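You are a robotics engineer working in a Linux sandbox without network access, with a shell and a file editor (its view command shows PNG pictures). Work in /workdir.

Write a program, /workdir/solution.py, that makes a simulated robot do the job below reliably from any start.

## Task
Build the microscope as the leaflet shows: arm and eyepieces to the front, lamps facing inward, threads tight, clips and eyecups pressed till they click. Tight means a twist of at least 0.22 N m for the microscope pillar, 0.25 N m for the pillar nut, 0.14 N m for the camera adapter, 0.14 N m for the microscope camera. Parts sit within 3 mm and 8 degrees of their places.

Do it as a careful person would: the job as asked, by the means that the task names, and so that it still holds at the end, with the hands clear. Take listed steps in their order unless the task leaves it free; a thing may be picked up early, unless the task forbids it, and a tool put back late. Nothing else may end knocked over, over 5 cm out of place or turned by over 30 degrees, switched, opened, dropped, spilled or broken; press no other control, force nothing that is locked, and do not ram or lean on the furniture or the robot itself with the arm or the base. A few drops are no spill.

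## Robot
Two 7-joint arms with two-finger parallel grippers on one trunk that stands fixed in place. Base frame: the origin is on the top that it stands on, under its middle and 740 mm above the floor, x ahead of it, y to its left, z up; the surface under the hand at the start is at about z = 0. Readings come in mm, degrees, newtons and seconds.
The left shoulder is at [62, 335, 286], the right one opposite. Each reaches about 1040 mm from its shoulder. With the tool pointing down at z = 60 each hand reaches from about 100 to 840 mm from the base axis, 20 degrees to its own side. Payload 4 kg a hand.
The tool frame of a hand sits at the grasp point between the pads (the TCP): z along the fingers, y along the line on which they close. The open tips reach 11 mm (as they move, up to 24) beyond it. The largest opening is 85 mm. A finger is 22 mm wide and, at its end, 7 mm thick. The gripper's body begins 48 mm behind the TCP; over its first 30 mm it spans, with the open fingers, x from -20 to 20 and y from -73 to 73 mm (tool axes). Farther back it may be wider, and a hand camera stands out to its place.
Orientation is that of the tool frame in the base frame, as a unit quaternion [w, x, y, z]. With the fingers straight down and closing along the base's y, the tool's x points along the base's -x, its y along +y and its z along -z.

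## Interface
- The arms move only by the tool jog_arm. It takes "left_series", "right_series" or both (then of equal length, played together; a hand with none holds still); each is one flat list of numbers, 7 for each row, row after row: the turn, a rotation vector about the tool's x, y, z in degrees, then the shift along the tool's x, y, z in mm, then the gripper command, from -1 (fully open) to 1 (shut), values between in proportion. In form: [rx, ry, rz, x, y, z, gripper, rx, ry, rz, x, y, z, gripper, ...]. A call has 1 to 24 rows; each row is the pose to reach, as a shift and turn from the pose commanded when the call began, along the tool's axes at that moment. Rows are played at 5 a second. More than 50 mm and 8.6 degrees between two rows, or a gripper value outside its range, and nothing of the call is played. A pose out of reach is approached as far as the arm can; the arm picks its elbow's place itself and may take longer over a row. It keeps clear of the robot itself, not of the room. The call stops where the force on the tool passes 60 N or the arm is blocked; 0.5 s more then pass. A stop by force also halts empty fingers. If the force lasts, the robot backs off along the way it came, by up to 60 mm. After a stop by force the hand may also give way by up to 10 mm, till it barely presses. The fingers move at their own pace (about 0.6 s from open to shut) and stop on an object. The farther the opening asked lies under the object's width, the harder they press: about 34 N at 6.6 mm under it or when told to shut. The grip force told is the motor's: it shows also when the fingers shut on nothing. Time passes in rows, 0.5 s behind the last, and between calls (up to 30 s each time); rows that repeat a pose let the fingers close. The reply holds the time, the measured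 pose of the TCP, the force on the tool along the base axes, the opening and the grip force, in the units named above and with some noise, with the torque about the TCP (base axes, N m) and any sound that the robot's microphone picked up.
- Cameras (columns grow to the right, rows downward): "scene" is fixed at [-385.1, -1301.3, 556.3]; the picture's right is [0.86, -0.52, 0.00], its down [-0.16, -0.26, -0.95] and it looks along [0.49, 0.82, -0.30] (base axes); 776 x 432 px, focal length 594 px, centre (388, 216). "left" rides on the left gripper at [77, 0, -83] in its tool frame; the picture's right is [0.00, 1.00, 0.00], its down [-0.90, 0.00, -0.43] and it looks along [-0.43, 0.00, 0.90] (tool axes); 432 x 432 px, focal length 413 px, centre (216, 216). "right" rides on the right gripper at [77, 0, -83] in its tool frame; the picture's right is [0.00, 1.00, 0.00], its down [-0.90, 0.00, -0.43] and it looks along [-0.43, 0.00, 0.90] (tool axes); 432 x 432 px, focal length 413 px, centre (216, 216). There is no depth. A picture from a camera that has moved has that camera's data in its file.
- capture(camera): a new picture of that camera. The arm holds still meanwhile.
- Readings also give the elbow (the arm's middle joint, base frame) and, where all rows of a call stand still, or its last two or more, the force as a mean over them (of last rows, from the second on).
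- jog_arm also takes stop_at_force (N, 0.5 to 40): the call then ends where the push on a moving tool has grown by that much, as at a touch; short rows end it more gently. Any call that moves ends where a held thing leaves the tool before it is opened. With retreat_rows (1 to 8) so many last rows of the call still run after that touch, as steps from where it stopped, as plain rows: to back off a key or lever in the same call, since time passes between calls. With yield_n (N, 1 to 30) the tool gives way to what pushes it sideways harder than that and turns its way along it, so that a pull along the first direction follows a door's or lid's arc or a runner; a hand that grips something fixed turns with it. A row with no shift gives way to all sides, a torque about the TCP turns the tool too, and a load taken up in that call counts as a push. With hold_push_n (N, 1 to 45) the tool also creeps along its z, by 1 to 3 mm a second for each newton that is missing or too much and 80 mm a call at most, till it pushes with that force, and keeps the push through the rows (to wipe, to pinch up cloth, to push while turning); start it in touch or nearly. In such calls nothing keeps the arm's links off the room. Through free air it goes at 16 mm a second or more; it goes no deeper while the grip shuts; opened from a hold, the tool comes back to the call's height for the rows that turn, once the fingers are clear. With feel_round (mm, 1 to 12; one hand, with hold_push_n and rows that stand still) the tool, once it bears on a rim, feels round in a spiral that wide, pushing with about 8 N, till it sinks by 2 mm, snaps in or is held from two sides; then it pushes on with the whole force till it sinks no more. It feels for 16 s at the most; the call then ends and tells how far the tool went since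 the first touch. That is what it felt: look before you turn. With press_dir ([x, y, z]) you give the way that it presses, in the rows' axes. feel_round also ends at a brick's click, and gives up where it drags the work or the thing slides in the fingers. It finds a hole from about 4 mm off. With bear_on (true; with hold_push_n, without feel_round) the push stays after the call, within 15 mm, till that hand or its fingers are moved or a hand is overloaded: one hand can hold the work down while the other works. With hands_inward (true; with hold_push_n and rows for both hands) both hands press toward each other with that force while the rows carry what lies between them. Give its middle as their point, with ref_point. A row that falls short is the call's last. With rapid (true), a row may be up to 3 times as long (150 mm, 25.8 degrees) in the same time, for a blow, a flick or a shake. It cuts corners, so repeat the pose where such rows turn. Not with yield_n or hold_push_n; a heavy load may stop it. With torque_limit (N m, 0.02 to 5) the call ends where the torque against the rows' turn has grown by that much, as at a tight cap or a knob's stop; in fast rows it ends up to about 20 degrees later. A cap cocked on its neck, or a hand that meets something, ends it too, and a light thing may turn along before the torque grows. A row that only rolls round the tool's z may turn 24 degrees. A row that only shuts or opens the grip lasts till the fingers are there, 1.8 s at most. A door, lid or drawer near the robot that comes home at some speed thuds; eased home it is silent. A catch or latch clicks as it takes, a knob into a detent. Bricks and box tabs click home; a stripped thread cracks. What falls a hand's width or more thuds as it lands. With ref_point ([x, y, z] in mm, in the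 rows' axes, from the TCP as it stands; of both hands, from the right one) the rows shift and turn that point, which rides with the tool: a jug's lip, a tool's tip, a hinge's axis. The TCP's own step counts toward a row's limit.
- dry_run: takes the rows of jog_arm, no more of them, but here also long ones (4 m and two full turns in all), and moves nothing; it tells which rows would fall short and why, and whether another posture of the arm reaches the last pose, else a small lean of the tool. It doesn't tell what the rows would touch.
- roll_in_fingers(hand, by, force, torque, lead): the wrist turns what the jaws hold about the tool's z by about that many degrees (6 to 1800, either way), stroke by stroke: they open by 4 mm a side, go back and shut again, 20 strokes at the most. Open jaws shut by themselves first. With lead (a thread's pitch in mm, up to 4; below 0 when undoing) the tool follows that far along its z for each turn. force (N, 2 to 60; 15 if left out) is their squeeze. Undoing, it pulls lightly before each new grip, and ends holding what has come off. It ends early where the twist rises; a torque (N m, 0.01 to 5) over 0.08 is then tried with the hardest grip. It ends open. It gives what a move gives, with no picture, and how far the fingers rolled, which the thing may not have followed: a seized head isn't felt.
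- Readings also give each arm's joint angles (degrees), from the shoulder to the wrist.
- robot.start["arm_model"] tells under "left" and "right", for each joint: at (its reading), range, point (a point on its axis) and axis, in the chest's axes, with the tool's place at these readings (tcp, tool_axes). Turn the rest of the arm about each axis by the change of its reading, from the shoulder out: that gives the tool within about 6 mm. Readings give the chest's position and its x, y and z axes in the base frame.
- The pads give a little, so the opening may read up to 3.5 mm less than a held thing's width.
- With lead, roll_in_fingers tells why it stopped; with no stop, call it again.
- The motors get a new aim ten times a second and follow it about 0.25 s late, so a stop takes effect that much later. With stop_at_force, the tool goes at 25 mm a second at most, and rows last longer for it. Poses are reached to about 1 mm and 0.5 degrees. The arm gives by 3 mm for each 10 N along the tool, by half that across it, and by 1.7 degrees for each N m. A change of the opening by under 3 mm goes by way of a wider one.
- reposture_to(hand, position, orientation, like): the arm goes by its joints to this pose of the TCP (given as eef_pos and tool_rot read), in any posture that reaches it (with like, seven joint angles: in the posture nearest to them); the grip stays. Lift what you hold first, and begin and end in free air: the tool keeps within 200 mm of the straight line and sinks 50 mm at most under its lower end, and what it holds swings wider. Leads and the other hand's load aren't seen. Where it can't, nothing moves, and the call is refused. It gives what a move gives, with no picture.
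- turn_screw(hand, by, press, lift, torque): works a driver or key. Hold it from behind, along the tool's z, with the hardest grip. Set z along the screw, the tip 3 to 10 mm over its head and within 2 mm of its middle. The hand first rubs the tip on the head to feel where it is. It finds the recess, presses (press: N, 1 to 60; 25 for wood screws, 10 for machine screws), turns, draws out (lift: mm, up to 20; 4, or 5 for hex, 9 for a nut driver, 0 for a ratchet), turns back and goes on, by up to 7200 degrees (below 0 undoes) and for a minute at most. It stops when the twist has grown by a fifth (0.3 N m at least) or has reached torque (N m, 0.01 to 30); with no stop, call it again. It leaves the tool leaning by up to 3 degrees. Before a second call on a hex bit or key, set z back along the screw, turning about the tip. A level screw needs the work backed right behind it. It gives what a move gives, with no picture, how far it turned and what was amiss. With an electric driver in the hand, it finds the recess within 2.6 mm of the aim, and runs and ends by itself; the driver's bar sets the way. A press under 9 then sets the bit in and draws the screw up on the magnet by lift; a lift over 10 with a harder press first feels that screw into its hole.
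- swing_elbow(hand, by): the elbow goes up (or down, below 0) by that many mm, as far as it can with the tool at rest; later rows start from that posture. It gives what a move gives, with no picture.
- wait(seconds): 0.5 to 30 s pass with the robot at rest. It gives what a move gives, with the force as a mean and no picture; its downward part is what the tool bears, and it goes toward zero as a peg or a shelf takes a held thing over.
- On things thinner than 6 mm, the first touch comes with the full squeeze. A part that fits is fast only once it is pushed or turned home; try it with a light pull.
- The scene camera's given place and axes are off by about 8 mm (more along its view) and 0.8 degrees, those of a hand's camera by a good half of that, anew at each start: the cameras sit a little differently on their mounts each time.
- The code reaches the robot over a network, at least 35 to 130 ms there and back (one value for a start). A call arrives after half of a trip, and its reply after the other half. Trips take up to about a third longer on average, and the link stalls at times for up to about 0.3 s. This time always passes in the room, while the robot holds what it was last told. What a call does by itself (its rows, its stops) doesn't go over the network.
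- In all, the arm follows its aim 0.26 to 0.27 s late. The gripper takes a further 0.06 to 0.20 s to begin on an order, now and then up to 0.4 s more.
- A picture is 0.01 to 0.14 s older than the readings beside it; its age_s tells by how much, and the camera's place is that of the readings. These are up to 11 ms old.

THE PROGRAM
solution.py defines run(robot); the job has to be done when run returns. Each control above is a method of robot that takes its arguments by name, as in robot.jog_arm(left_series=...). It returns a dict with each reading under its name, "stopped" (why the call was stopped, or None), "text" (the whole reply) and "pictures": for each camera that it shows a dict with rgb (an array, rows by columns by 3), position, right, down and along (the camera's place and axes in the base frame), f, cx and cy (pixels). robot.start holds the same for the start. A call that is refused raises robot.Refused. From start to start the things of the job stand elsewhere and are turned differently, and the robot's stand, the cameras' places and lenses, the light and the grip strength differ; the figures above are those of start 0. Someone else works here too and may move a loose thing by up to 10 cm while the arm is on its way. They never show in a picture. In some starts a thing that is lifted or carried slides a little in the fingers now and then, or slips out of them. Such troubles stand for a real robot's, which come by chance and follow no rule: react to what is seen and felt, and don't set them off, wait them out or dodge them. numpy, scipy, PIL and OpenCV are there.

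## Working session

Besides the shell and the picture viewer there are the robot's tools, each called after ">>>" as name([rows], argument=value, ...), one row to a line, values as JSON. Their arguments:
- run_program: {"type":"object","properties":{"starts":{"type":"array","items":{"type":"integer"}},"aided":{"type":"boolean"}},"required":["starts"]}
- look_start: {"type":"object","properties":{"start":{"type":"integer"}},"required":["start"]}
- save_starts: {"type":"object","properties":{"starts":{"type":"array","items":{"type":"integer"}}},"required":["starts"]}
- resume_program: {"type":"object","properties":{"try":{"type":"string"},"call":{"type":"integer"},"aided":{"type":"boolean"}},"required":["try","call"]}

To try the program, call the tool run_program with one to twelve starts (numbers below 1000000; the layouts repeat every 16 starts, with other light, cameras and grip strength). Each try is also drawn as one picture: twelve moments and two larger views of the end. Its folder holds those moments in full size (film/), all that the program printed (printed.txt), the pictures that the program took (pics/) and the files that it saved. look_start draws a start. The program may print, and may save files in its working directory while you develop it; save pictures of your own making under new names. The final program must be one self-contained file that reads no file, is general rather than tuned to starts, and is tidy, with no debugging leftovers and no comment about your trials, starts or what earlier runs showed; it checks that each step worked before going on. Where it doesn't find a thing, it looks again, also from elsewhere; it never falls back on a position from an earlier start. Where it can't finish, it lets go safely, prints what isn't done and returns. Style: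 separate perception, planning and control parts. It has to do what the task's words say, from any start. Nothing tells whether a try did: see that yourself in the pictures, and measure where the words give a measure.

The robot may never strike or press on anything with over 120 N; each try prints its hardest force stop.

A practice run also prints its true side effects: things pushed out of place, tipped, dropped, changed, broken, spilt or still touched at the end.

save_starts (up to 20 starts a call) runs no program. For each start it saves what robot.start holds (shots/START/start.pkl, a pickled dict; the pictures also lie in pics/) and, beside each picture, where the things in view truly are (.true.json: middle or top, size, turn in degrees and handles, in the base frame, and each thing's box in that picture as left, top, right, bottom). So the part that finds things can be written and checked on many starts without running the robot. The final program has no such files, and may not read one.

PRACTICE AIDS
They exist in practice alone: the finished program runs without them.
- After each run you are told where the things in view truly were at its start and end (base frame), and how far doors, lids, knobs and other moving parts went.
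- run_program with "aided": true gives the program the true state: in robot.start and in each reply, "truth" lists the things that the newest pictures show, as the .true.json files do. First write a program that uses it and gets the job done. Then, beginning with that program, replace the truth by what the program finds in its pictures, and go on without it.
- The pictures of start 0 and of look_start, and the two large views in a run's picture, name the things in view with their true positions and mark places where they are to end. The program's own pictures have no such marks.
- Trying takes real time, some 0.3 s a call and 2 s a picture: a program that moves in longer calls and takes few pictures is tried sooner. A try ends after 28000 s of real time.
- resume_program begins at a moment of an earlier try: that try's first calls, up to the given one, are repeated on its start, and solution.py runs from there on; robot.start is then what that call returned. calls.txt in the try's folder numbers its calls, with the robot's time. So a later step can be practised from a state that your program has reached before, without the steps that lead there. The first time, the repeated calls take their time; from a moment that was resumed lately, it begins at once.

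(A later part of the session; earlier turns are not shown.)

```bash
cd /workdir; for s in 64 65 66 67 68 70 71 72 73; do echo "== $s $(grep strength runs/035_start$s/log.txt | cut -c12-)"; awk '/===== fit the camera adapter/,/===== turn the head/' runs/035_start$s/log.txt | grep "tighten\|stroke.*True\|PRINT\|stroke 10\|stroke 9[89]" | sed -E 's/stopped in row ([0-9]+).*/r\1/' | cut -c12-120; done
```

```text
== 64  strength [12.3, 17.0]
 PRINT The adapter has slid in the fingers by 8 mm and 5 degrees.
 PRINT The adapter has slid in the fingers by 3 mm and 0 degrees.
   stroke 1010 False -1.79 [-1.9  1.3  8.7] [0.12 0.04 0.02] [ 0.1  -0.18]
   stroke 1070 True -2.49 [1.3 0.3 0.8] [-0.04  0.   -0.07] [ 0.35 -0.87]
   tighten 0.16 True 7.63 [-0.04 -0.06 -0.04] [0.5 0.4 0.7] [-0.17 -0.28 44.97] r8
   tighten 0.19 True 6.42 [0.04 0.05 0.05] [-0.5  0.4  0.3] [ 0.59 -0.8  44.77] r7
   tighten 0.23 True 8.53 [0.08 0.02 0.03] [0.6 0.1 0.8] [ 0.18 -0.11 44.57] r9
   stroke 1010 False -1.75 [ 0.5 -1.8  8.4] [-0.05  0.09  0.06] [-1.19 -0.77]
   stroke 1064 True -1.95 [ 0.6 -0.4  1.1] [ 0.02  0.03 -0.06] [-1.12  0.67]
   tighten 0.16 True 4.93 [ 0.   -0.01  0.02] [0.8 0.7 0.4] [ 0.12  0.5  37.37] r6
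   tighten 0.19 True 7.13 [-0.03  0.01 -0.01] [ 0.1 -1.1 -0.9] [ 0.78  0.53 26.77] r8
   tighten 0.23 False 11.40 [-0.23  0.14  0.28] [-2.2 -4.2 23.3] [ 0.48  0.47 17.37] None
== 65  strength [19.8, 18.8]
   stroke 1010 False -0.79 [-3.3  0.1 11.2] [-0.05  0.1   0.01] [0.26 0.38]
   stroke 1065 True -1.19 [0.2 0.5 0.9] [ 0.01  0.04 -0.04] [ 0.9  -0.52]
   tighten 0.16 True 5.75 [0.04 0.   0.01] [ 0.1 -0.9  0.4] [-0.12  0.81 47.56] r6
   tighten 0.19 True 7.82 [-0.02  0.01 -0.04] [-1.5 -0.7  0.7] [ 0.73  0.62 47.26] r8
   tighten 0.23 True 5.65 [ 0.02 -0.04  0.07] [-1.5 -1.   1.8] [ 0.25 -0.22 44.86] r6
   stroke 1010 False -1.45 [ 1.5 -0.5  6.9] [ 0.1  -0.06  0.01] [ 0.08 -0.39]
   stroke 1093 True -1.45 [ 1.4 -0.1  0.2] [ 0.   -0.04 -0.01] [-1.03  0.25]
   tighten 0.16 True 0.57 [ 0.   -0.04 -0.03] [-0.6 -0.1  0. ] [-0.    0.06 40.8 ] r3
   tighten 0.19 True 1.18 [0.   0.01 0.  ] [-0.2 -0.8  1. ] [-0.26  0.06 40.8 ] r3
   tighten 0.23 True 5.48 [-0.04 -0.03  0.02] [-0.7 -0.8 -0.4] [ 0.4   0.75 37.1 ] r6
== 66  strength [26.5, 27.3]
   stroke 1010 False -2.09 [ 0.5 -2.1  8.9] [0.09 0.05 0.01] [-0.69 -1.51]
   stroke 1062 True -2.49 [1.5 0.6 1.2] [ 0.05 -0.01 -0.05] [-1.62 -0.85]
   tighten 0.16 True 6.06 [-0.02  0.03 -0.02] [ 0.3 -0.2  1.2] [ 1.04  0.27 47.75] r7
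   tighten 0.19 False 10.18 [-0.02  0.1   0.19] [-2.8 -1.2 18.1] [ 0.06  1.22 47.05] None
   stroke 1004 False -2.05 [ 0.2 -0.1  7.6] [-0.03  0.09 -0.01] [-2.1   1.03]
   stroke 1062 True -2.75 [-0.5  1.   0.3] [ 0.    0.04 -0.05] [-0.58 -0.97]
   tighten 0.16 True 8.59 [-0.05  0.04 -0.02] [-1.6  0.2  0.9] [ 0.32  0.87 40.77] r9
   tighten 0.19 True 3.01 [0.02 0.05 0.03] [ 1.2 -0.5  0.8] [-0.4   0.39 41.27] r4
   tighten 0.23 True 5.78 [ 0.02  0.06 -0.02] [-0.4 -0.4  0.4] [-0.64  1.89 40.07] r7
== 67  strength [31.9, 34.2]
   stroke 1010 False -0.19 [ 1.4 -1.2 10. ] [ 0.06 -0.06 -0.02] [ 0.16 -0.58]
   stroke 1061 True -1.89 [ 1.8 -0.7  1.1] [ 0.06 -0.03 -0.08] [-0.27 -0.09]
   tighten 0.16 True 11.35 [0.05 0.   0.02] [-1.8  0.4  1. ] [ 0.64 -1.01 46.85] r11
   tighten 0.19 True 1.56 [ 0.01 -0.01  0.03] [-0.2  0.7  1.5] [ 0.08 -0.23 47.75] r3
   tighten 0.23 True 10.54 [-0.01  0.04  0.  ] [-1.2 -0.1  1.8] [ 0.37 -0.82 44.85] r10
   stroke 109 False 1.80 [2.2 1.3 6.1] [0.12 0.06 0.01] [0.55 0.48]
   stroke 1010 False -1.94 [1.8 0.5 8.5] [0.12 0.16 0.03] [0.2  0.77]
   stroke 1064 True -1.85 [1.  0.2 0. ] [ 0.08  0.03 -0.03] [0.57 0.06]
   tighten 0.16 True 5.27 [0.02 0.01 0.04] [-0.2  0.1  0.2] [-0.49  0.02 41.37] r6
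   tighten 0.19 True 3.44 [ 0.02 -0.03 -0.06] [-0.3  0.   0.5] [ 0.72  0.01 40.07] r4
   tighten 0.23 True 6.33 [0.04 0.01 0.  ] [0.8 0.3 0.2] [ 0.01  0.12 41.07] r7
== 68  strength [27.7, 28.7]
   stroke 106 False 2.10 [ 0.5 -1.4  5.8] [-0.14 -0.11  0.01] [0.38 0.39]
   stroke 981 False -1.99 [0.3 0.3 7.6] [-0.04  0.03  0.02] [0.57 0.31]
   stroke 1010 False -0.69 [ 2.3 -0.1 10.8] [0.01 0.12 0.  ] [ 0.35 -0.82]
   stroke 1065 True -0.69 [0.7 0.1 0.5] [ 0.02 -0.06 -0.04] [-0.62 -0.4 ]
   tighten 0.16 True 7.24 [0.06 0.01 0.02] [-0.1 -0.7  0.8] [ 0.52 -0.34 47.26] r8
   tighten 0.19 True 9.31 [-0.01 -0.03  0.  ] [-1.7  0.7  0.8] [ 1.12 -1.13 46.66] r9
   tighten 0.23 True 7.94 [0.02 0.05 0.02] [-0.8 -0.1  2.4] [ 0.73 -0.71 44.76] r9
 PRINT The camera has slid in the fingers by 4 mm and 0 degrees.
   stroke 1010 False -1.45 [-1.8  0.4 10.7] [0.07 0.1  0.06] [0.11 0.16]
   stroke 1067 True -1.55 [ 0.3 -0.5  0.7] [ 0.01  0.01 -0.04] [ 0.54 -0.17]
   tighten 0.16 True 5.74 [ 0.04  0.05 -0.06] [-0.8  0.7  1.4] [ 0.94 -0.35 41.38] r7
   tighten 0.19 True 2.06 [-0.03  0.04 -0.03] [-1.2  0.2  1.2] [ 0.52 -0.04 41.48] r3
   tighten 0.23 True 4.62 [0.01 0.   0.04] [-2.1 -0.1  1.2] [ 0.36 -0.13 40.98] r5
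== 70  strength [25.2, 27.3]
   stroke 1010 False -2.39 [-0.7  0.3  8.9] [0.14 0.06 0.02] [ 0.18 -0.47]
   stroke 1066 True -2.49 [0.7 0.4 1.4] [ 0.03  0.04 -0.01] [-0.16 -0.69]
   tighten 0.16 True 7.63 [-0.02  0.03  0.03] [-1.1 -0.1  0.9] [ 1.03  0.12 47.96] r8
   tighten 0.19 True 7.79 [ 0.05  0.04 -0.03] [0.3 0.7 0.1] [ 0.39 -0.95 47.06] r9
   tighten 0.23 False 11.28 [-0.04  0.07  0.16] [-1.1  1.5 21.6] [ 1.03 -0.57 45.76] None
   stroke 105 False 1.80 [-2.3  0.3  7.9] [-0.01  0.03  0.01] [-0.33  0.78]
   stroke 1001 False -2.05 [-1.3 -2.1  9.8] [-0.05 -0.13  0.01] [0.9  0.49]
   stroke 1062 True -2.05 [ 0.9 -0.6  0.2] [ 0.02  0.06 -0.06] [-0.41  0.45]
   tighten 0.16 True 9.01 [-0.04 -0.03  0.03] [-0.2 -0.5  1.2] [ 0.    0.81 41.17] r10
   tighten 0.19 True 2.77 [-0.02  0.05  0.05] [-0.1  0.   2. ] [-0.41  0.3  41.37] r4
   tighten 0.23 True 5.00 [-0.01 -0.04 -0.02] [ 0.3 -1.1  0.2] [-0.74  0.1  40.77] r6
== 71  strength [15.8, 15.4]
   stroke 992 False -0.79 [-1.8 -1.2  8.2] [-0.05 -0.12  0.02] [0.87 0.05]
   stroke 1010 False -0.09 [-1.2  0.8 10.7] [0.02 0.09 0.01] [-0.23 -0.89]
   stroke 1070 True -0.49 [-0.8  0.7  0.4] [ 0.   -0.04 -0.03] [ 0.05 -0.15]
   tighten 0.16 True 8.60 [-0.03  0.03 -0.02] [-1.1 -0.9  0.3] [ 0.75  0.38 44.77] r9
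   tighten 0.19 True 2.64 [0.03 0.04 0.  ] [0.3 0.5 1.6] [ 0.64  0.07 44.67] r4
   tighten 0.23 True 5.05 [-0.08  0.03  0.01] [-0.5 -0.2  1.5] [ 0.37  0.2  44.57] r6
   stroke 981 False -0.75 [-0.8 -0.8  8.3] [ 0.02 -0.11  0.  ] [ 0.15 -0.38]
   stroke 1010 False -2.85 [1.1 0.7 9.5] [0.03 0.09 0.03] [0.09 0.45]
   stroke 1078 True -3.45 [ 0.  -0.4  0.8] [ 0.02 -0.03  0.01] [ 0.61 -0.3 ]
   tighten 0.16 True 8.05 [-0.02  0.   -0.01] [0.3 0.6 1.1] [ 1.23 -0.23 32.7 ] r9
   tighten 0.19 True 6.95 [ 0.11  0.01 -0.01] [-0.8 -0.1 -0.4] [ 1.04 -0.39 27.  ] r8
   tighten 0.23 True 5.91 [ 0.01 -0.02 -0.04] [-2.3 -0.6  0.9] [ 0.63 -1.42 17.9 ] r7
== 72  strength [17.3, 17.4]
   stroke 1010 False -1.99 [-0.1 -1.6  8.3] [ 0.   -0.02  0.04] [-0.26  0.19]
   stroke 1062 True -2.09 [0.4 0.4 0.5] [-0.01  0.04  0.  ] [-0.09 -0.24]
   tighten 0.16 True 9.51 [0.01 0.   0.01] [-0.2  1.   0.8] [ 0.01 -0.1  44.65] r11
   tighten 0.19 False 10.16 [ 0.04 -0.01  0.18] [-3.5  0.8 17.2] [ 0.48 -1.26 44.55] None
 PRINT The camera has slid in the fingers by 7 mm and 0 degrees.
 PRINT The camera has slid in the fingers by 7 mm and 0 degrees.
   stroke 1010 False -2.35 [-1.  -0.3  8.4] [-0.1  -0.05  0.01] [ 0.25 -0.44]
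   stroke 1064 True -2.25 [ 0.5 -0.2  1.4] [ 0.06  0.04 -0.06] [-0.2  -0.22]
   tighten 0.16 True 6.65 [-0.02  0.04  0.01] [ 0.8  0.6 -0.3] [-0.42 -0.83 40.37] r7
   tighten 0.19 True 7.00 [-0.05 -0.02  0.03] [-0.3 -0.5 -1. ] [ 0.35 -0.63 32.87] r8
   tighten 0.23 False 11.29 [0.08 0.07 0.23] [-2.3  0.4 21.2] [ 0.11 -0.83 18.07] None
== 73  strength [34.9, 35.0]
   stroke 1010 False 0.51 [-1.2 -2.6 11.5] [-0.05  0.06  0.03] [-0.26 -1.14]
   stroke 1070 True 0.11 [-0.6 -0.8  1. ] [-0.03 -0.01 -0.03] [-0.96 -0.44]
   tighten 0.16 True 6.09 [ 0.   -0.01  0.03] [ 1.2 -1.3  1.6] [ 0.37  1.63 47.37] r7
   tighten 0.19 True 7.01 [-0.06  0.   -0.01] [-0.3  0.9  1.7] [-0.62  0.89 47.57] r8
   tighten 0.23 True 6.68 [-0.05  0.03 -0.04] [-0.3 -1.3  1.1] [ 0.56  1.32 46.37] r8
 PRINT The camera has slid in the fingers by 7 mm and 1 degrees.
   stroke 1006 False -0.55 [-2.9  0.4  9. ] [-0.1  0.3  0. ] [-0.24  0.24]
   stroke 1063 True 0.15 [0.8 0.7 1.1] [-0.06  0.08  0.05] [-0.72 -0.06]
   tighten 0.16 True 5.60 [-0.04  0.06  0.02] [-1.4  0.6 -0.6] [ 0.01  0.78 41.37] r6
   tighten 0.19 True 3.49 [0.   0.03 0.03] [-0.7 -0.4  0.9] [-0.02  1.03 40.27] r4
   tighten 0.23 True 7.20 [-0.01 -0.02  0.04] [-0.1 -1.1  1.3] [ 0.54  1.43 41.17] r7
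```

```bash
cd /workdir && wc -l src/* && cat mk.py ed.py && cat src/70_job.py
```

```text
    19 src/00_head.py
   215 src/10_geometry.py
   252 src/20_models.py
   326 src/30_vision.py
    92 src/34_calibration.py
   439 src/36_finding.py
   493 src/50_planning.py
   162 src/60_control.py
   265 src/62_crew.py
   474 src/64_fitter.py
   221 src/70_job.py
  2958 total
"""mk.py [final] [resume=path] [stop=text] [fails=n] [extra.py]"""
import sys,glob,re
opt=dict(a.split('=',1) for a in sys.argv[1:] if '=' in a)
src=''.join(open(f).read() for f in sorted(glob.glob('/workdir/src/*.py')))
if 'final' in sys.argv:
    src=''.join(l.replace('#PROD ','') for l in src.splitlines(True) if not l.rstrip().endswith('#DEV'))
else:
    src+=f"\nRESUME={opt.get('resume')!r}; STOP_AT={opt.get('stop')!r}; MAX_FAILS={opt.get('fails',99)}; DROPS={opt.get('drop')!r}\n"+open('/workdir/overlay.py').read()
    src+=''.join(open(a).read() for a in sys.argv[1:] if a.endswith('.py'))
compile(src,'solution.py','exec'); open('/workdir/solution.py','w').write(src); print(len(src.splitlines()),'lines')
def edit(p,*pairs):
    p='/workdir/src/'+p; s=open(p).read()
    for a,b in pairs:
        if isinstance(a,tuple):
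            assert s.count(a[0])==1,(p,a[0],s.count(a[0])); i=s.index(a[0]); j=s.index(a[1],i+1) if a[1] else len(s); s=s[:i]+b+s[j:]
        else:
            assert s.count(a)==1,(p,a,s.count(a)); s=s.replace(a,b)
    open(p,'w').write(s)


# ======================================================================
# The job
# ======================================================================

class Job:
    """Follows the leaflet."""

    ATTEMPTS = 10
    PILLAR_GIVE = 60.0      # degrees that the pillar turns on for each N m

    # For the parts that can be turned in their seats: how far they may stay askew, and the most twist to use.
    STRAIGHTENING = {'clip': (3.0, 0.15), 'arm': (1.2, 0.6), 'head': (1.5, 0.15)}

    def __init__(self, robot):
        self.crew = Crew(robot)
        self.desk, self.planner, self.fitter = self.crew.desk, self.crew.planner, Fitter(self.crew)
        self.twists = {}

    def tasks(self):
        """The name of each thing to do, and how to do it."""
        for step in STEPS:
            yield f'fit the {step.name}', partial(self.build, step)
            if step.kind == 'pillar':
                yield 'make sure that the pillar is tight', self.tighten_pillar
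            if step.kind in ('clip', 'head'):
                yield f'straighten the {step.name}', partial(self.straighten, step.name, step.name)
            if step.click:
                yield f'make sure that the {step.name} holds', partial(self.secure, step)
            if step.kind == 'nut':
                yield 'turn the arm to the front', partial(self.straighten, 'focus arm', 'focus arm')
            if step.kind == 'camera':
                yield 'turn the head to the front', partial(self.straighten, 'viewing head', 'camera')
        yield 'make sure that the arm points to the front', partial(self.straighten, 'focus arm', 'zoom body')
        yield 'make sure that the head points to the front', partial(self.straighten, 'viewing head', 'camera')

    def run(self):
        tasks = list(self.tasks())
        try:
            if not resume(self, tasks):  #DEV
              self.crew.get_ready(); self.crew.take_stock()  #DEV
            #PROD self.crew.get_ready()
            #PROD self.crew.take_stock()
            while tasks:
                checkpoint(self, tasks)  #DEV
                self.insist(*tasks[0])
                tasks.pop(0)
        except (Trouble, self.crew.refusal) as trouble:
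            print(f'Giving up: {trouble}.')
        self.clear_away()
        undone = [name for name, _ in tasks] + [
            f'get the {step.name} tight' for step in STEPS
            if step.name in self.twists and self.twists[step.name] < step.thread.needed]
        log('twists', self.twists)  #DEV
        print(f'Not done: {", ".join(undone)}.' if undone else 'The microscope is built.')

    def insist(self, name, task):
        self.planner.shunned.clear()
        for _ in range(self.ATTEMPTS):
            try:
                self.fitter.free_hand()
                if self.desk.base_in_doubt:
                    self.crew.find_base()
                return task()
            except (Trouble, self.crew.refusal) as trouble:
                print(f'Trying to {name}: {trouble}.')
                fail_fast(self)  #DEV
        raise Trouble(f'could not {name}')

    def clear_away(self):
        for action in (self.fitter.free_hand, *(partial(self.crew.park, hand) for hand in self.crew.hands.values())):
            try:
                action()
            except (Trouble, self.crew.refusal) as trouble:
                print(f'Clearing away: {trouble}.')

    def seat_of(self, step):
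        """Where a part is to go.  The arm is set a little short, by as much as the nut will turn the pillar on."""
        short = min(1.5 + self.PILLAR_GIVE * max(NUT_THREAD.stages[-1][0] - self.twists.get('pillar', 0), 0), 6.5)
        return self.desk.built[step.onto].pose @ turn('z', short if step.kind == 'arm' else 0) @ step.seat

    def build(self, step):
        fitter, desk = self.fitter, self.desk
        self.crew.sounds.clear()
        part = self.crew.find_in_guide(step, self.seat_of(step)) if desk.missing()[step.kind] else None
        if desk.missing()[step.kind] or desk.lost:
            self.crew.find_missing()
        goal = self.take_up(step, part) if part else self.bring(step)
        fitter.seat(goal, min(step.rest, fitter.hold.height_over(goal)) if part and step.thread else step.rest)
        if step.click:
            fitter.click(goal)
        if step.thread:
            self.twists[step.name] = fitter.screw(goal, step.thread)
        part = fitter.hold.part
        part.pose = self.seat_of(step) if SYMMETRY[step.kind] != 360 else goal
        if step.kind == 'camera':
            part.pose = level_pose(fitter.hold.body.pose, part.pose[2, 3])
        desk.built[step.name] = part
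        fitter.let_go()
        if not (step.thread or self.crew.heard_last('snap', 'click')):
            self.verify(step)

    def bring(self, step):
        """Brings a part into the mouth of its guide; returns the pose in which it is to end.
        A lamp that can't be brought there rightly turned is first set in crosswise, and taken anew."""
        fitter = self.fitter
        for yaws in ((0, 90, 180, 270) if step.kind == 'lamp' else (0,), (0,)):
            seat = self.seat_of(step)
            guides = [Station(seat @ turn('z', yaw), seat[:3, 2] * (step.depth + 15), fee=5.0 * bool(yaw),
                              threaded=bool(step.thread)) for yaw in yaws]
            transfer = fitter.fetch(step.kind, guides)
            goal = self.insert(step, inverse(seat) @ transfer.goal)
            if transfer.end.station is guides[0]:
                break
            fitter.seat(goal, step.rest)
            fitter.hold.part.pose = goal
            fitter.let_go()
        return goal

    def insert(self, step, spin):
        """Brings the held part into the mouth of its guide, turned from its seat by a spin; returns its goal."""
        fitter = self.fitter
        for offsets in fitter.PROBES:
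            views = [fitter.carry(self.seat_of(step) @ spin @ shift(z=step.depth + height)) for height in (65, 30)]
            self.crew.locate(step.onto, views)
            goal = self.seat_of(step) @ spin
            if fitter.enter(goal, step, offsets):
                return goal
            fitter.lift(goal, step.depth + 30)
        self.desk.base_in_doubt = True
        raise Trouble(f'the {step.kind} does not find its opening')

    def take_up(self, step, part):
        """Grips a part that is in its guide already; returns the pose in which it is to end."""
        seat = self.seat_of(step)
        try:
            self.take_hold(part, GRIPS[step.kind][:1], threaded=bool(step.thread))
            self.fitter.note_load()
        finally:
            if self.desk.held is None:
                self.desk.forget(part)
        return seat @ level_pose(inverse(seat) @ part.pose)

    def take_hold(self, part, grips, threaded=False, sweep=0.0):
        """Grips a part that stays on the microscope, after a look at it, with room to turn it by a sweep."""
        station = Station(part.pose, part.pose[:3, 2], threaded=threaded, part=part, sweep=sweep)
        transfer = self.fitter.choose(partial(self.planner.hold, station, grips), part)
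        if transfer is None:
            raise OutOfReach(f'no hand can take hold of the {part.kind}')
        view = self.fitter.approach(transfer)
        for name in [name for name, other in self.desk.built.items() if other is part]:
            self.crew.locate(name, [view], loose=True)
        self.fitter.grip(transfer)

    def verify(self, step):
        """Checks that a part has stayed in its seat, with a second look if the first leaves a doubt."""
        desk, part, view = self.desk, self.desk.built[step.name], self.fitter.last_view
        fit = fit_pose(part, [view], [1, 1, 2, 0.5, 0.5, 3 * bool(SYMMETRY[part.kind])], near(desk.things(), part), part.pose)
        log('after', to_twist(inverse(part.pose) @ fit.pose), fit.support, round(fit.length), keep=(Body(part.mesh, fit.pose), view))  #DEV
        if fit.support > 0.35 and fit.length > 60 and (inverse(part.pose) @ fit.pose)[2, 3] < 3:
            return
        del desk.built[step.name]
        desk.forget(part)
        found = self.crew.find_in_guide(step, part.pose, 0.3)
        if found is None or (inverse(part.pose) @ found.pose)[2, 3] > 2.5:
            if found:
                desk.forget(found)
            raise Trouble(f'the {step.kind} has not stayed in its seat')
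        desk.built[step.name] = found

    def secure(self, step):
        """Presses a part home again if it was heard to pop out of its catch."""
        part = self.desk.built[step.name]
        for _ in range(3):
            if not self.crew.heard_last('pop'):
                return
            self.take_hold(part, GRIPS[step.kind][:1])
            self.fitter.click(part.pose)
            self.fitter.let_go()
        raise Trouble(f'the {step.kind} does not stay in its catch')

    def tighten_pillar(self):
        """Where the fingers have slipped early on the pillar's shaft, its wide foot gives them more leverage."""
        pillar, twist, stages = self.desk.built['pillar'], self.twists['pillar'], PILLAR_THREAD.stages
        if twist < stages[0][0]:
            with contextlib.suppress(OutOfReach):
                self.take_hold(pillar, (PILLAR_FOOT,), sweep=Fitter.LAST_STROKE)
                self.twists['pillar'] = max(twist, self.fitter.tighten(pillar.pose[:3, 3].copy(), stages))
                self.fitter.let_go()

    def skew_of(self, name):
        """How far a built part is turned from the base's front, counterclockwise, after a look at it."""
        part, base = self.desk.built[name], self.desk.built['base']
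        if not self.crew.locate(name, [self.fitter.last_view], loose=True):
            self.crew.locate(name, self.crew.look_round(part.middle, 170 + 2 * part.mesh.radius, (-45, 45)), loose=True)
        log('skew', name, wrap(heading(part.pose[:3, 0]) - heading(base.pose[:3, 0])))  #DEV
        return wrap(heading(part.pose[:3, 0]) - heading(base.pose[:3, 0]))

    def straighten(self, name, handle):
        """Turns a built part about its axis till it points to the front, by itself or by a part that is fast on it."""
        part, handle = self.desk.built[name], self.desk.built[handle]
        tolerance, torque = self.STRAIGHTENING[part.kind]
        for _ in range(3):
            skew = self.skew_of(name)
            if abs(skew) < tolerance:
                return
            try:
                self.take_hold(handle, GRIPS[handle.kind][:2], sweep=skew)
            except OutOfReach:
                break
            turned = self.fitter.swivel(part.pose[:3, 3], skew, torque)
            self.desk.move_built(name, part.pose @ turn('z', -turned))
            self.fitter.let_go()
        if abs(self.skew_of(name)) > 6:
            raise Trouble(f'the {name} stays askew')


def run(robot):
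    robot = Watched(robot)  #DEV
    Job(robot).run()
```

```bash
cd /workdir && cat src/64_fitter.py
```

```text
@dataclass
class Hold:
    """A part in a hand: the grasp, the part's pose in the tool frame, and how the hand's camera shows it."""
    hand: Hand
    part: Part
    grasp: Grasp
    opening: float
    load: np.ndarray
    imprint: Imprint = None
    target: Station = None      # where the part is to go, as long as it isn't in its guide

    @property
    def body(self):
        return Body(self.part.mesh, self.hand.pose @ self.load)

    @property
    def empty(self):
        return self.hand.width < 2.5

    @property
    def present_grasp(self):
        grasp = copy.copy(self.grasp)
        grasp.pose = inverse(self.load)
        return grasp

    def tool_for(self, pose):
        return pose @ inverse(self.load)

    def height_over(self, goal):
        return (inverse(goal) @ self.body.pose)[2, 3]


class Carrier:
    """Takes parts, carries them and puts them down."""

    SLOW, BRISK = 1.2, 5.0      # mm for each row, where a touch is and isn't expected

    def __init__(self, crew):
        self.crew, self.desk, self.planner = crew, crew.desk, crew.planner
        self.hold = self.last_view = None
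        self.tare = np.zeros(3)

    def failing_berth(self, transfer):
        """The berth of a transfer to which there is no route that the arm can follow, if there is one."""
        hand, start, end = self.crew.hands[transfer.side], transfer.start, transfer.end
        self.crew.park(self.crew.other(hand))
        part, poses = start.station.part, []
        loaded = np.vstack([hand_boxes(start.grasp.grip.width), load_box(part.mesh, inverse(start.grasp.pose))])
        legs = [(start, hand.pose, start.tool @ shift(z=-STAND_OFF), hand_boxes(85), ()),
                (end, shift(*start.station.way) @ start.tool, shift(*end.station.way) @ end.tool, loaded, [part], True)]
        for berth, *leg in legs[:1 if start.station is end.station else 2]:
            route = self.crew.route(hand, *leg)
            poses += [*spaced(route, 10), berth.tool] if route else []
            if not route or not hand.reaches(poses):
                log('not reached', transfer.side, berth is start, berth.grasp.tilt, berth.grasp.azimuth, route and hand.robot.last_text)  #DEV
                return berth
        return None

    def workable(self, plan, rooms):
        """The best transfer of a plan that the arm can follow, or None."""
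        for _ in range(10):
            transfer = plan(rooms)
            failing = transfer and self.failing_berth(transfer)
            if not failing:
                log_plan(transfer)  #DEV
                return transfer
            self.planner.shunned.append((transfer.side, failing.tool, np.inf))
        return None

    def choose(self, plan, part):
        """A transfer by a plan for a part, or None.  Loose parts that are in the way are moved first."""
        for _ in range(3):
            transfer = self.workable(plan, self.crew.rooms([part]))
            if transfer or not self.make_room(plan, part):
                break
        for slack in (0.0, 1.0, 2.0):
            transfer = transfer or self.workable(plan, self.crew.rooms([part], clutter=False, slack=slack))
        return transfer

    def make_room(self, plan, part):
        """Moves a loose part that hinders a plan to a free place; returns whether it could."""
        others = [other for other in self.desk.loose() if other is not part]
        ideal = plan(self.crew.rooms([part, *others]))
        if ideal is None:
            return False
        berths = ideal.start, ideal.end
        gaps = {other: min(berth.distance_from(other) for berth in berths) for other in others}
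        for other in sorted((other for other in others if gaps[other] < 8), key=gaps.get):
            stops = self.crew.stops(other, other.middle, [apply(berth.tool, [0, 0, z]) for berth in berths for z in (0, -150)])
            transfer = self.workable(partial(self.planner.transfer, other.kind, station_of(other), [], stops),
                                     self.crew.rooms([other]))
            if transfer:
                self.take(transfer)
                self.put_down(transfer.goal)
                return True
        return False

    def plan_for(self, part, guides):
        """The plan that brings a part to the first of some guides.  The others may serve as stops."""
        between_both = [330, np.clip((part.middle[1] + guides[0].pose[1, 3]) / 2, -250, 100)]
        stops = self.crew.stops(part, between_both) + guides[1:]
        return partial(self.planner.transfer, part.kind, station_of(part), stops, guides[:1])

    def easiest(self, kind, guides):
        """The loose part of a kind that is brought to its guide most easily."""
        def effort(part):
            transfer = self.plan_for(part, guides)(self.crew.rooms([part]))
            return transfer.cost if transfer else np.inf

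        parts = [part for part in self.desk.loose() if part.kind == kind]
        if not parts:
            raise Trouble(f'the {kind} is not to be seen')
        return min(parts, key=effort) if len(parts) > 1 else parts[0]

    def fetch(self, kind, guides):
        """Takes a loose part of a kind so that it can be brought to one of the guides; returns that transfer."""
        part = self.easiest(kind, guides)
        for _ in range(5):
            if part.lean > 8 or part.quality < Desk.LIKELY:
                part = self.crew.inspect(part)
            transfer = self.choose(self.plan_for(part, guides), part)
            if transfer is None:
                part.quality = 0
                raise Trouble(f'no hand can bring the {kind} to its place')
            self.take(transfer)
            if transfer.end.station in guides:
                self.hold.opening = transfer.end.opening
                return transfer
            self.put_down(transfer.goal)
        raise Trouble(f'the {kind} could not be handed on')

    def approach(self, transfer):
        """Brings the open hand before the part that it is to take; returns a view from there."""
        hand = self.crew.hands[transfer.side]
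        hand.aim_fingers(85)
        self.crew.travel(hand, transfer.start.tool @ shift(z=-STAND_OFF))
        return hand.look()

    def take(self, transfer):
        """Looks at a part once more, grips it and lifts it."""
        station, part = transfer.start.station, transfer.start.station.part
        view = self.approach(transfer)
        self.desk.review([view], part)
        log('seen', part.kind, to_twist(inverse(station.pose) @ part.pose), part.quality, keep=(part, view))  #DEV
        if self.desk.lost or gap(station.pose, part.pose)[0] > 5:
            raise Trouble('a part has been moved')
        self.grip(transfer)
        self.note_load()
        self.hold.target = Station(transfer.goal, transfer.end.station.way, transfer.end.station.floor)
        if self.hold.hand.slide(station.way, self.BRISK, stop_at_force=WEIGHTS[part.kind] + 7) and not self.hold.empty:
            self.desk.held = None
            raise Trouble(f'the {part.kind} did not come up freely')
        self.require_hold()

    def grip(self, transfer):
        """Comes in from the stand-off, ready to stop at a touch, and shuts the fingers on the part."""
        hand, grasp, part = self.crew.hands[transfer.side], transfer.start.grasp, transfer.start.station.part
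        tool = part.pose @ grasp.pose
        before = tool @ shift(z=max(apply(inverse(grasp.pose), part.mesh.cloud)[:, 2].min(), -40) - 29)
        hand.aim_fingers(transfer.start.opening)
        self.hold = Hold(hand, part, grasp, transfer.start.opening, inverse(grasp.pose))
        hand.glide(before, 20)
        hand.settle(before, 0.8)
        self.tare = hand.read('mean force')
        if not hand.glide(tool, self.BRISK, stop_at_force=6):
            hand.settle(tool)
        elif gap(hand.pose, tool)[0] > 3:
            raise Trouble(f'the fingers met something on the way to the {part.kind}')
        self.ease_off(1.5)
        hand.set_opening(0)
        log('grip', hand.width, hand.read('finger_force'), hand.read('mean force'), to_twist(inverse(tool) @ hand.pose))  #DEV
        if abs(hand.width - grasp.grip.width) > 4:
            raise Trouble(f'the fingers missed the {part.kind}')
        centred = to_twist(inverse(hand.pose) @ tool) * [1, 0, 1, 0, 1, 0]
        self.hold.load = from_twist(centred) @ inverse(grasp.pose)

    def note_load(self):
        """Notes that the gripped part goes with the hand from now on, and how it shows there."""
        hold = self.hold
        view = hold.hand.look()
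        self.desk.held = hold.part
        hold.imprint = Imprint(hold.body, view, hold.hand.pose, hold.grasp.contact, near(self.desk.things(), hold.part, 50))
        log('in hand', to_twist(inverse(hold.load) @ hold.imprint.load), hold.imprint.support, keep=(Body(hold.part.mesh, hold.hand.pose @ hold.imprint.load), view))  #DEV

    def require_hold(self):
        if self.hold.empty:
            raise Trouble(f'the {self.hold.part.kind} has slipped out of the fingers')

    def check_hold(self):
        """Looks whether the part has slid in the fingers, and notes its new place there; returns the view."""
        hold = self.hold
        view, tool, before = hold.hand.look(), hold.hand.pose, hold.imprint
        self.require_hold()
        others = near(self.desk.things(), hold.body, 50)
        share = before.share(view, tool, others)
        log('hold', share, hold.hand.width, keep=(hold.body, view))  #DEV
        if share < 0.3:
            hold.imprint = before.after_slide(view, tool, others)
            distance, angle = gap(*(imprint.load @ shift(*hold.grasp.contact) for imprint in (before, hold.imprint)))
            hold.load = hold.imprint.load @ inverse(before.load) @ hold.load
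            log('slid', to_twist(inverse(before.load) @ hold.imprint.load), before.support, hold.imprint.support, keep=(hold.body, view))  #DEV
            print(f'The {hold.part.kind} has slid in the fingers by {distance:.0f} mm and {angle:.0f} degrees.')
            hindered = angle > 4 and hold.target and not self.berth_at([hold.target])
            if hindered or hold.imprint.support < min(0.42, 0.85 * before.support):
                raise Trouble(f'the {hold.part.kind} sits badly in the fingers')
        view.own_parts.append(hold.body)
        return view

    def berth_at(self, stations):
        """The best berth at one of some stations for the held part as it sits in the fingers, or None."""
        hold = self.hold
        plan = partial(self.planner.delivery, hold.part.kind, hold.hand.side, hold.present_grasp, stations)
        return plan(self.crew.rooms()) or plan(self.crew.rooms(clutter=False, slack=1.0))

    def carry(self, pose):
        """Brings the held part to a pose, and returns a view from there."""
        hold = self.hold
        inject_drop(self, pose)  #DEV
        self.crew.travel(hold.hand, hold.tool_for(pose), load_box(hold.part.mesh, hold.load))
        return self.check_hold()

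    def hover(self, pose):
        """Brings the held part exactly to a pose nearby; returns whether it got there without a touch."""
        hand, tool = self.hold.hand, self.hold.tool_for(pose)
        free = not hand.glide(tool, self.BRISK, stop_at_force=5)
        if free:
            hand.settle(tool)
            self.tare = hand.read('mean force')
        self.require_hold()
        return free

    def ease_off(self, push):
        """Draws back along the fingers as far as they press harder than a push."""
        hand = self.hold.hand
        excess = (hand.rest() - self.tare) @ -hand.pose[:3, 2] - push
        if excess > 0.7:
            hand.glide(hand.pose @ shift(z=-0.3 * excess))

    def let_go(self):
        """Eases off, opens the fingers, draws back and takes a view from there."""
        hand = self.hold.hand
        self.ease_off(WEIGHTS[self.hold.part.kind] + 1.5)
        hand.set_opening(max(self.hold.opening, hand.width))
        self.hold = self.desk.held = None
        hand.glide(hand.pose @ shift(z=-STAND_OFF), 20)
        hand.set_opening(85)
        self.last_view = hand.look()

    def put_down(self, pose):
        """Lays the held part on the desk."""
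        hold = self.hold
        self.carry(shift(z=35) @ pose)
        if self.hover(shift(z=5) @ pose):
            hold.hand.slide(-12 * UP, self.SLOW, stop_at_force=2.5)
        hold.part.pose, hold.opening = pose, hold.grasp.opening()
        self.let_go()
        if hold.part.plumb:
            self.desk.review([self.last_view], hold.part)
        if hold.part not in self.desk.parts:
            raise Trouble(f'the {hold.part.kind} has not stayed where it was put')

    def set_aside(self):
        """Lets the held part down on a free place till it touches, however it may sit in the fingers."""
        hold, hand = self.hold, self.hold.hand
        hand.slide(25 * unit(UP - hand.pose[:3, 2]), self.BRISK, stop_at_force=10)
        berth = self.berth_at(self.crew.stops(hold.part, hold.body.middle, held=True))
        if berth is None:
            hold.load = inverse(hold.grasp.pose)
            berth = self.berth_at([station_of(hold.part)])
        if berth is None:
            raise Trouble(f'there is no free place for the {hold.part.kind}')
        try:
            self.crew.travel(hand, shift(z=30) @ berth.tool, load_box(hold.part.mesh, hold.load) + [-10, 10])
        except Trouble:
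            self.planner.shunned.append((hand.side, berth.tool, np.inf))
            raise
        self.tare = hand.rest()
        hand.slide(-38 * UP, 2 * self.SLOW, stop_at_force=3)
        hold.part.pose, hold.opening = hold.body.pose, berth.opening
        self.desk.forget(hold.part)
        self.let_go()

    def free_hand(self):
        """Ends a hold that a trouble has left.  A part that was carried has to be found anew."""
        hold = self.hold
        if hold is None:
            return
        hold.hand.rest()
        if self.desk.held is None:
            self.planner.shunned.append((hold.hand.side, hold.part.pose @ hold.grasp.pose, 1.5))
            hold.part.quality = 0
            self.let_go()
        elif hold.empty or hold.target is None:
            hold.part.pose = hold.body.pose
            self.desk.forget(hold.part)
            self.let_go()
        else:
            self.set_aside()


def spaced(poses, count):
    return [poses[i] for i in np.unique(np.linspace(0, len(poses) - 1, count).astype(int))]


def ring(radius, count):
    return [(radius * np.cos(angle), radius * np.sin(angle)) for angle in np.arange(count) * 2 * np.pi / count]


class Fitter(Carrier):
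    """Sets parts in their places: by feel, with a click, or on a thread."""

    LAST_STROKE = 27.0      # degrees that a stage of tightening may take

    # Where to feel for an opening, round by round, with a new look before each round.
    PROBES = [[(0, 0)], [(0, 0), *ring(1.1, 6)], [(0, 0), *ring(2.2, 12)], [(0, 0), *ring(3.3, 16)]]

    @staticmethod
    def gentleness(goal):
        """A push at a slant turns the head, so it has to be lighter."""
        return 1.0 if goal[2, 2] > 0.9 else 0.6

    def lower(self, goal, height, stride):
        """Lowers the held part along the goal's axis to a height over it; returns whether it met something."""
        hold, share = self.hold, self.gentleness(goal)
        met = hold.hand.slide(goal[:3, 2] * (height - hold.height_over(goal)), stride * share, stop_at_force=3.5 * share)
        self.require_hold()
        log('  lower', height, bool(met), to_twist(inverse(goal) @ hold.body.pose))  #DEV
        return bool(met)

    def lift(self, goal, height):
        self.hold.hand.slide(goal[:3, 2] * (height - self.hold.height_over(goal)), self.BRISK, stop_at_force=15)
        self.require_hold()

    def give_way(self, goal):
        """Moves along with what pushes the held part sideways; returns whether there was such a push."""
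        hand, axis = self.hold.hand, goal[:3, 2]
        force = hand.rest() - self.tare
        sideways = force - axis * (force @ axis)
        log('  force', force @ goal[:3, :3], 'at', to_twist(inverse(goal) @ self.hold.body.pose))  #DEV
        if np.linalg.norm(sideways) < 1.8 * self.gentleness(goal):
            return False
        hand.slide(hand.deflection(sideways) + 0.2 * unit(sideways))
        return True

    def enter(self, goal, step, offsets):
        """Feels for the opening at some offsets from the goal's axis; returns whether the held part is in it."""
        hold, highest = self.hold, step.mouth
        if not self.hover(goal @ shift(z=step.depth + 3)) or (step.lead and self.lower(goal, step.mouth + 3, self.BRISK)):
            return False
        for offset in offsets:
            if not self.hover(goal @ shift(*offset, step.mouth + 3)):
                break
            for _ in range(3):
                met = self.lower(goal, max(step.mouth - 5, step.rest - 2.5), self.SLOW)
                highest = max(highest, hold.height_over(goal))
                inside = highest - min(2.5, 0.55 * (step.mouth - step.rest))
                if not met or hold.height_over(goal) < inside:
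                    hold.target = None
                    return True
                hold.hand.press(-goal[:3, 2], 5 * self.gentleness(goal))
                if not self.give_way(goal) and hold.height_over(goal) > inside:
                    break
            self.lift(goal, step.mouth + 3)
        return False

    def seat(self, goal, rest):
        """Lowers the held part down its guide till it bears at a height over the goal."""
        hold, jams = self.hold, 0
        while jams < 9:
            self.give_way(goal)
            height = hold.height_over(goal)
            if height < rest - 6:
                break
            near_seat = height < rest + 6
            if self.lower(goal, *((min(height, rest) - 3, self.SLOW) if near_seat else (max(height - 45, rest + 4), self.BRISK))):
                hold.hand.press(-goal[:3, 2], (4 + jams) * self.gentleness(goal))
                if not self.give_way(goal) and hold.height_over(goal) < rest + 2.5:
                    return
                jams += 1
                if jams % 3 == 2:
                    self.check_hold()
        raise Trouble(f'the {hold.part.kind} does not come to its seat')

    def click(self, goal):
        """Presses the held part ever harder till it clicks.  If nothing is heard, a light pull tells if it is fast."""
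        hand = self.hold.hand
        for force in (4, 6, 8, 10, 12, 15, 18):
            if self.crew.heard_last('snap', 'click'):
                return
            hand.press(-goal[:3, 2], force)
            self.give_way(goal)
        if not self.crew.heard_last('snap', 'click'):
            self.ease_off(0)
            fast = hand.slide(2.5 * goal[:3, 2], 0.4, stop_at_force=2)
            hand.press(-goal[:3, 2], 8)
            if not fast:
                raise Trouble(f'the {self.hold.part.kind} does not click')
            self.crew.sounds.clear()

    def swivel(self, centre, degrees, torque):
        """Turns the held part clockwise about an upright axis, with no more than a twist; returns how far it went."""
        hand, turned = self.hold.hand, 0.0
        self.give_way(np.eye(4))
        before = heading(hand.pose[:3, 1])
        for _ in range(3):
            stopped = hand.twist(centre, degrees - turned, 0.8, torque_limit=torque)
            self.give_way(np.eye(4))
            turned = wrap(before - heading(hand.pose[:3, 1]))
            log('  swivel', degrees, turned, hand.torque_about(centre), stopped)  #DEV
            if stopped or abs(degrees - turned) < 0.4:
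                break
        return turned

    def follow_push(self, centre):
        """Shifts the noted centre of a thread toward where the part pushes the hand."""
        hand = self.hold.hand
        centre[:2] += 0.5 * hand.deflection(hand.read('ft_force'))[:2]

    def regrip(self, centre, back):
        """Opens the fingers, turns back about a thread, and grips the part anew where it stands at a centre."""
        hold, hand = self.hold, self.hold.hand
        hold.load, self.tare = inverse(hold.grasp.pose), np.zeros(3)
        place = shift(*centre + hand.deflection(hand.read('ft_force')))
        yaws = heading(hold.body.pose[:3, 0]) + np.linspace(0, back, int(np.ceil(abs(back) / 12)) + 1)
        poses = [hand.pose, *(place @ turn('z', yaw) @ hold.grasp.pose for yaw in [*yaws, yaws[-1], yaws[-1], yaws[-1]])]
        hand.play(poses, [85 if SYMMETRY[hold.part.kind] else hold.opening] * (len(poses) - 1) + [0])
        self.require_hold()
        log('  regrip', hand.width, hand.read('finger_force'), hand.read('ft_force'), hand.pose[:3, 3] - centre)  #DEV
        self.follow_push(centre)

    def tighten(self, centre, stages):
        """Turns the held part on from stage to stage, each time with a new grip, till a twist isn't reached.
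        Returns the last twist that was, or else the twist at which the fingers slipped."""
        hand, reached = self.hold.hand, 0.0
        for torque, push in stages:
            self.give_way(np.eye(4))
            before = heading(hand.pose[:3, 1])
            if push:
                hand.press(-UP, push)
            stopped = hand.twist(centre, min(6 + 150 * (torque - max(reached, 0.1)), self.LAST_STROKE), 1.2,
                                 torque_limit=torque, **({'hold_push_n': push} if push else {}))
            log('  tighten', torque, bool(stopped), wrap(before - heading(hand.pose[:3, 1])), hand.read('torque'), hand.read('ft_force'), hand.pose[:3, 3] - centre, stopped)  #DEV
            if not stopped:
                return reached or min(hand.torque_about(centre), torque)
            reached = torque
            if torque < stages[-1][0]:
                self.regrip(centre, 0 if SYMMETRY[self.hold.part.kind] else wrap(before - heading(hand.pose[:3, 1])))
        return reached

    def screw(self, goal, thread):
        """Runs the held part down its thread, slowly where that may end, and tightens it; returns the twist reached."""
        hand, centre = self.hold.hand, self.hold.body.pose[:3, 3]
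        height = self.hold.height_over(goal)
        turns, height = (thread.turns, thread.start) if height > thread.start - 2.5 else (0, height)
        turned, twists = 0.0, []
        while turned < 360 * (thread.turns + 2.5):
            before, room, free = hand.pose, max(90 - hand.roll, 8), 360 * turns - 70 - turned
            stopped = hand.twist(centre, *((min(room, free), 10) if free > 15 else (room, 3)), torque_limit=0.1,
                                 hold_push_n=thread.push)
            turned += wrap(heading(before[:3, 0]) - heading(hand.pose[:3, 0]) - 90) + 90
            log('  stroke', round(turned), bool(stopped), self.hold.height_over(goal), hand.read('ft_force'), hand.read('torque'), hand.pose[:2, 3] - centre[:2])  #DEV
            self.follow_push(centre)
            centre[2] = goal[2, 3] + max(height - turned / 360 * thread.start / thread.turns, 0)
            if stopped or hand.roll > 60:
                self.regrip(centre, 90 * round((hand.roll + (0 if stopped else 90)) / 90))
            if stopped:
                twists.append(self.tighten(centre, thread.harder_stages if twists else thread.stages))
                if twists[-1] >= thread.stages[0][0] or sum(twist > 0.08 for twist in twists) > 2:
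                    return max(twists)
                self.regrip(centre, 90 * round(hand.roll / 90))
                turned += 20
        raise Trouble(f'the {self.hold.part.kind} does not get tight')
```

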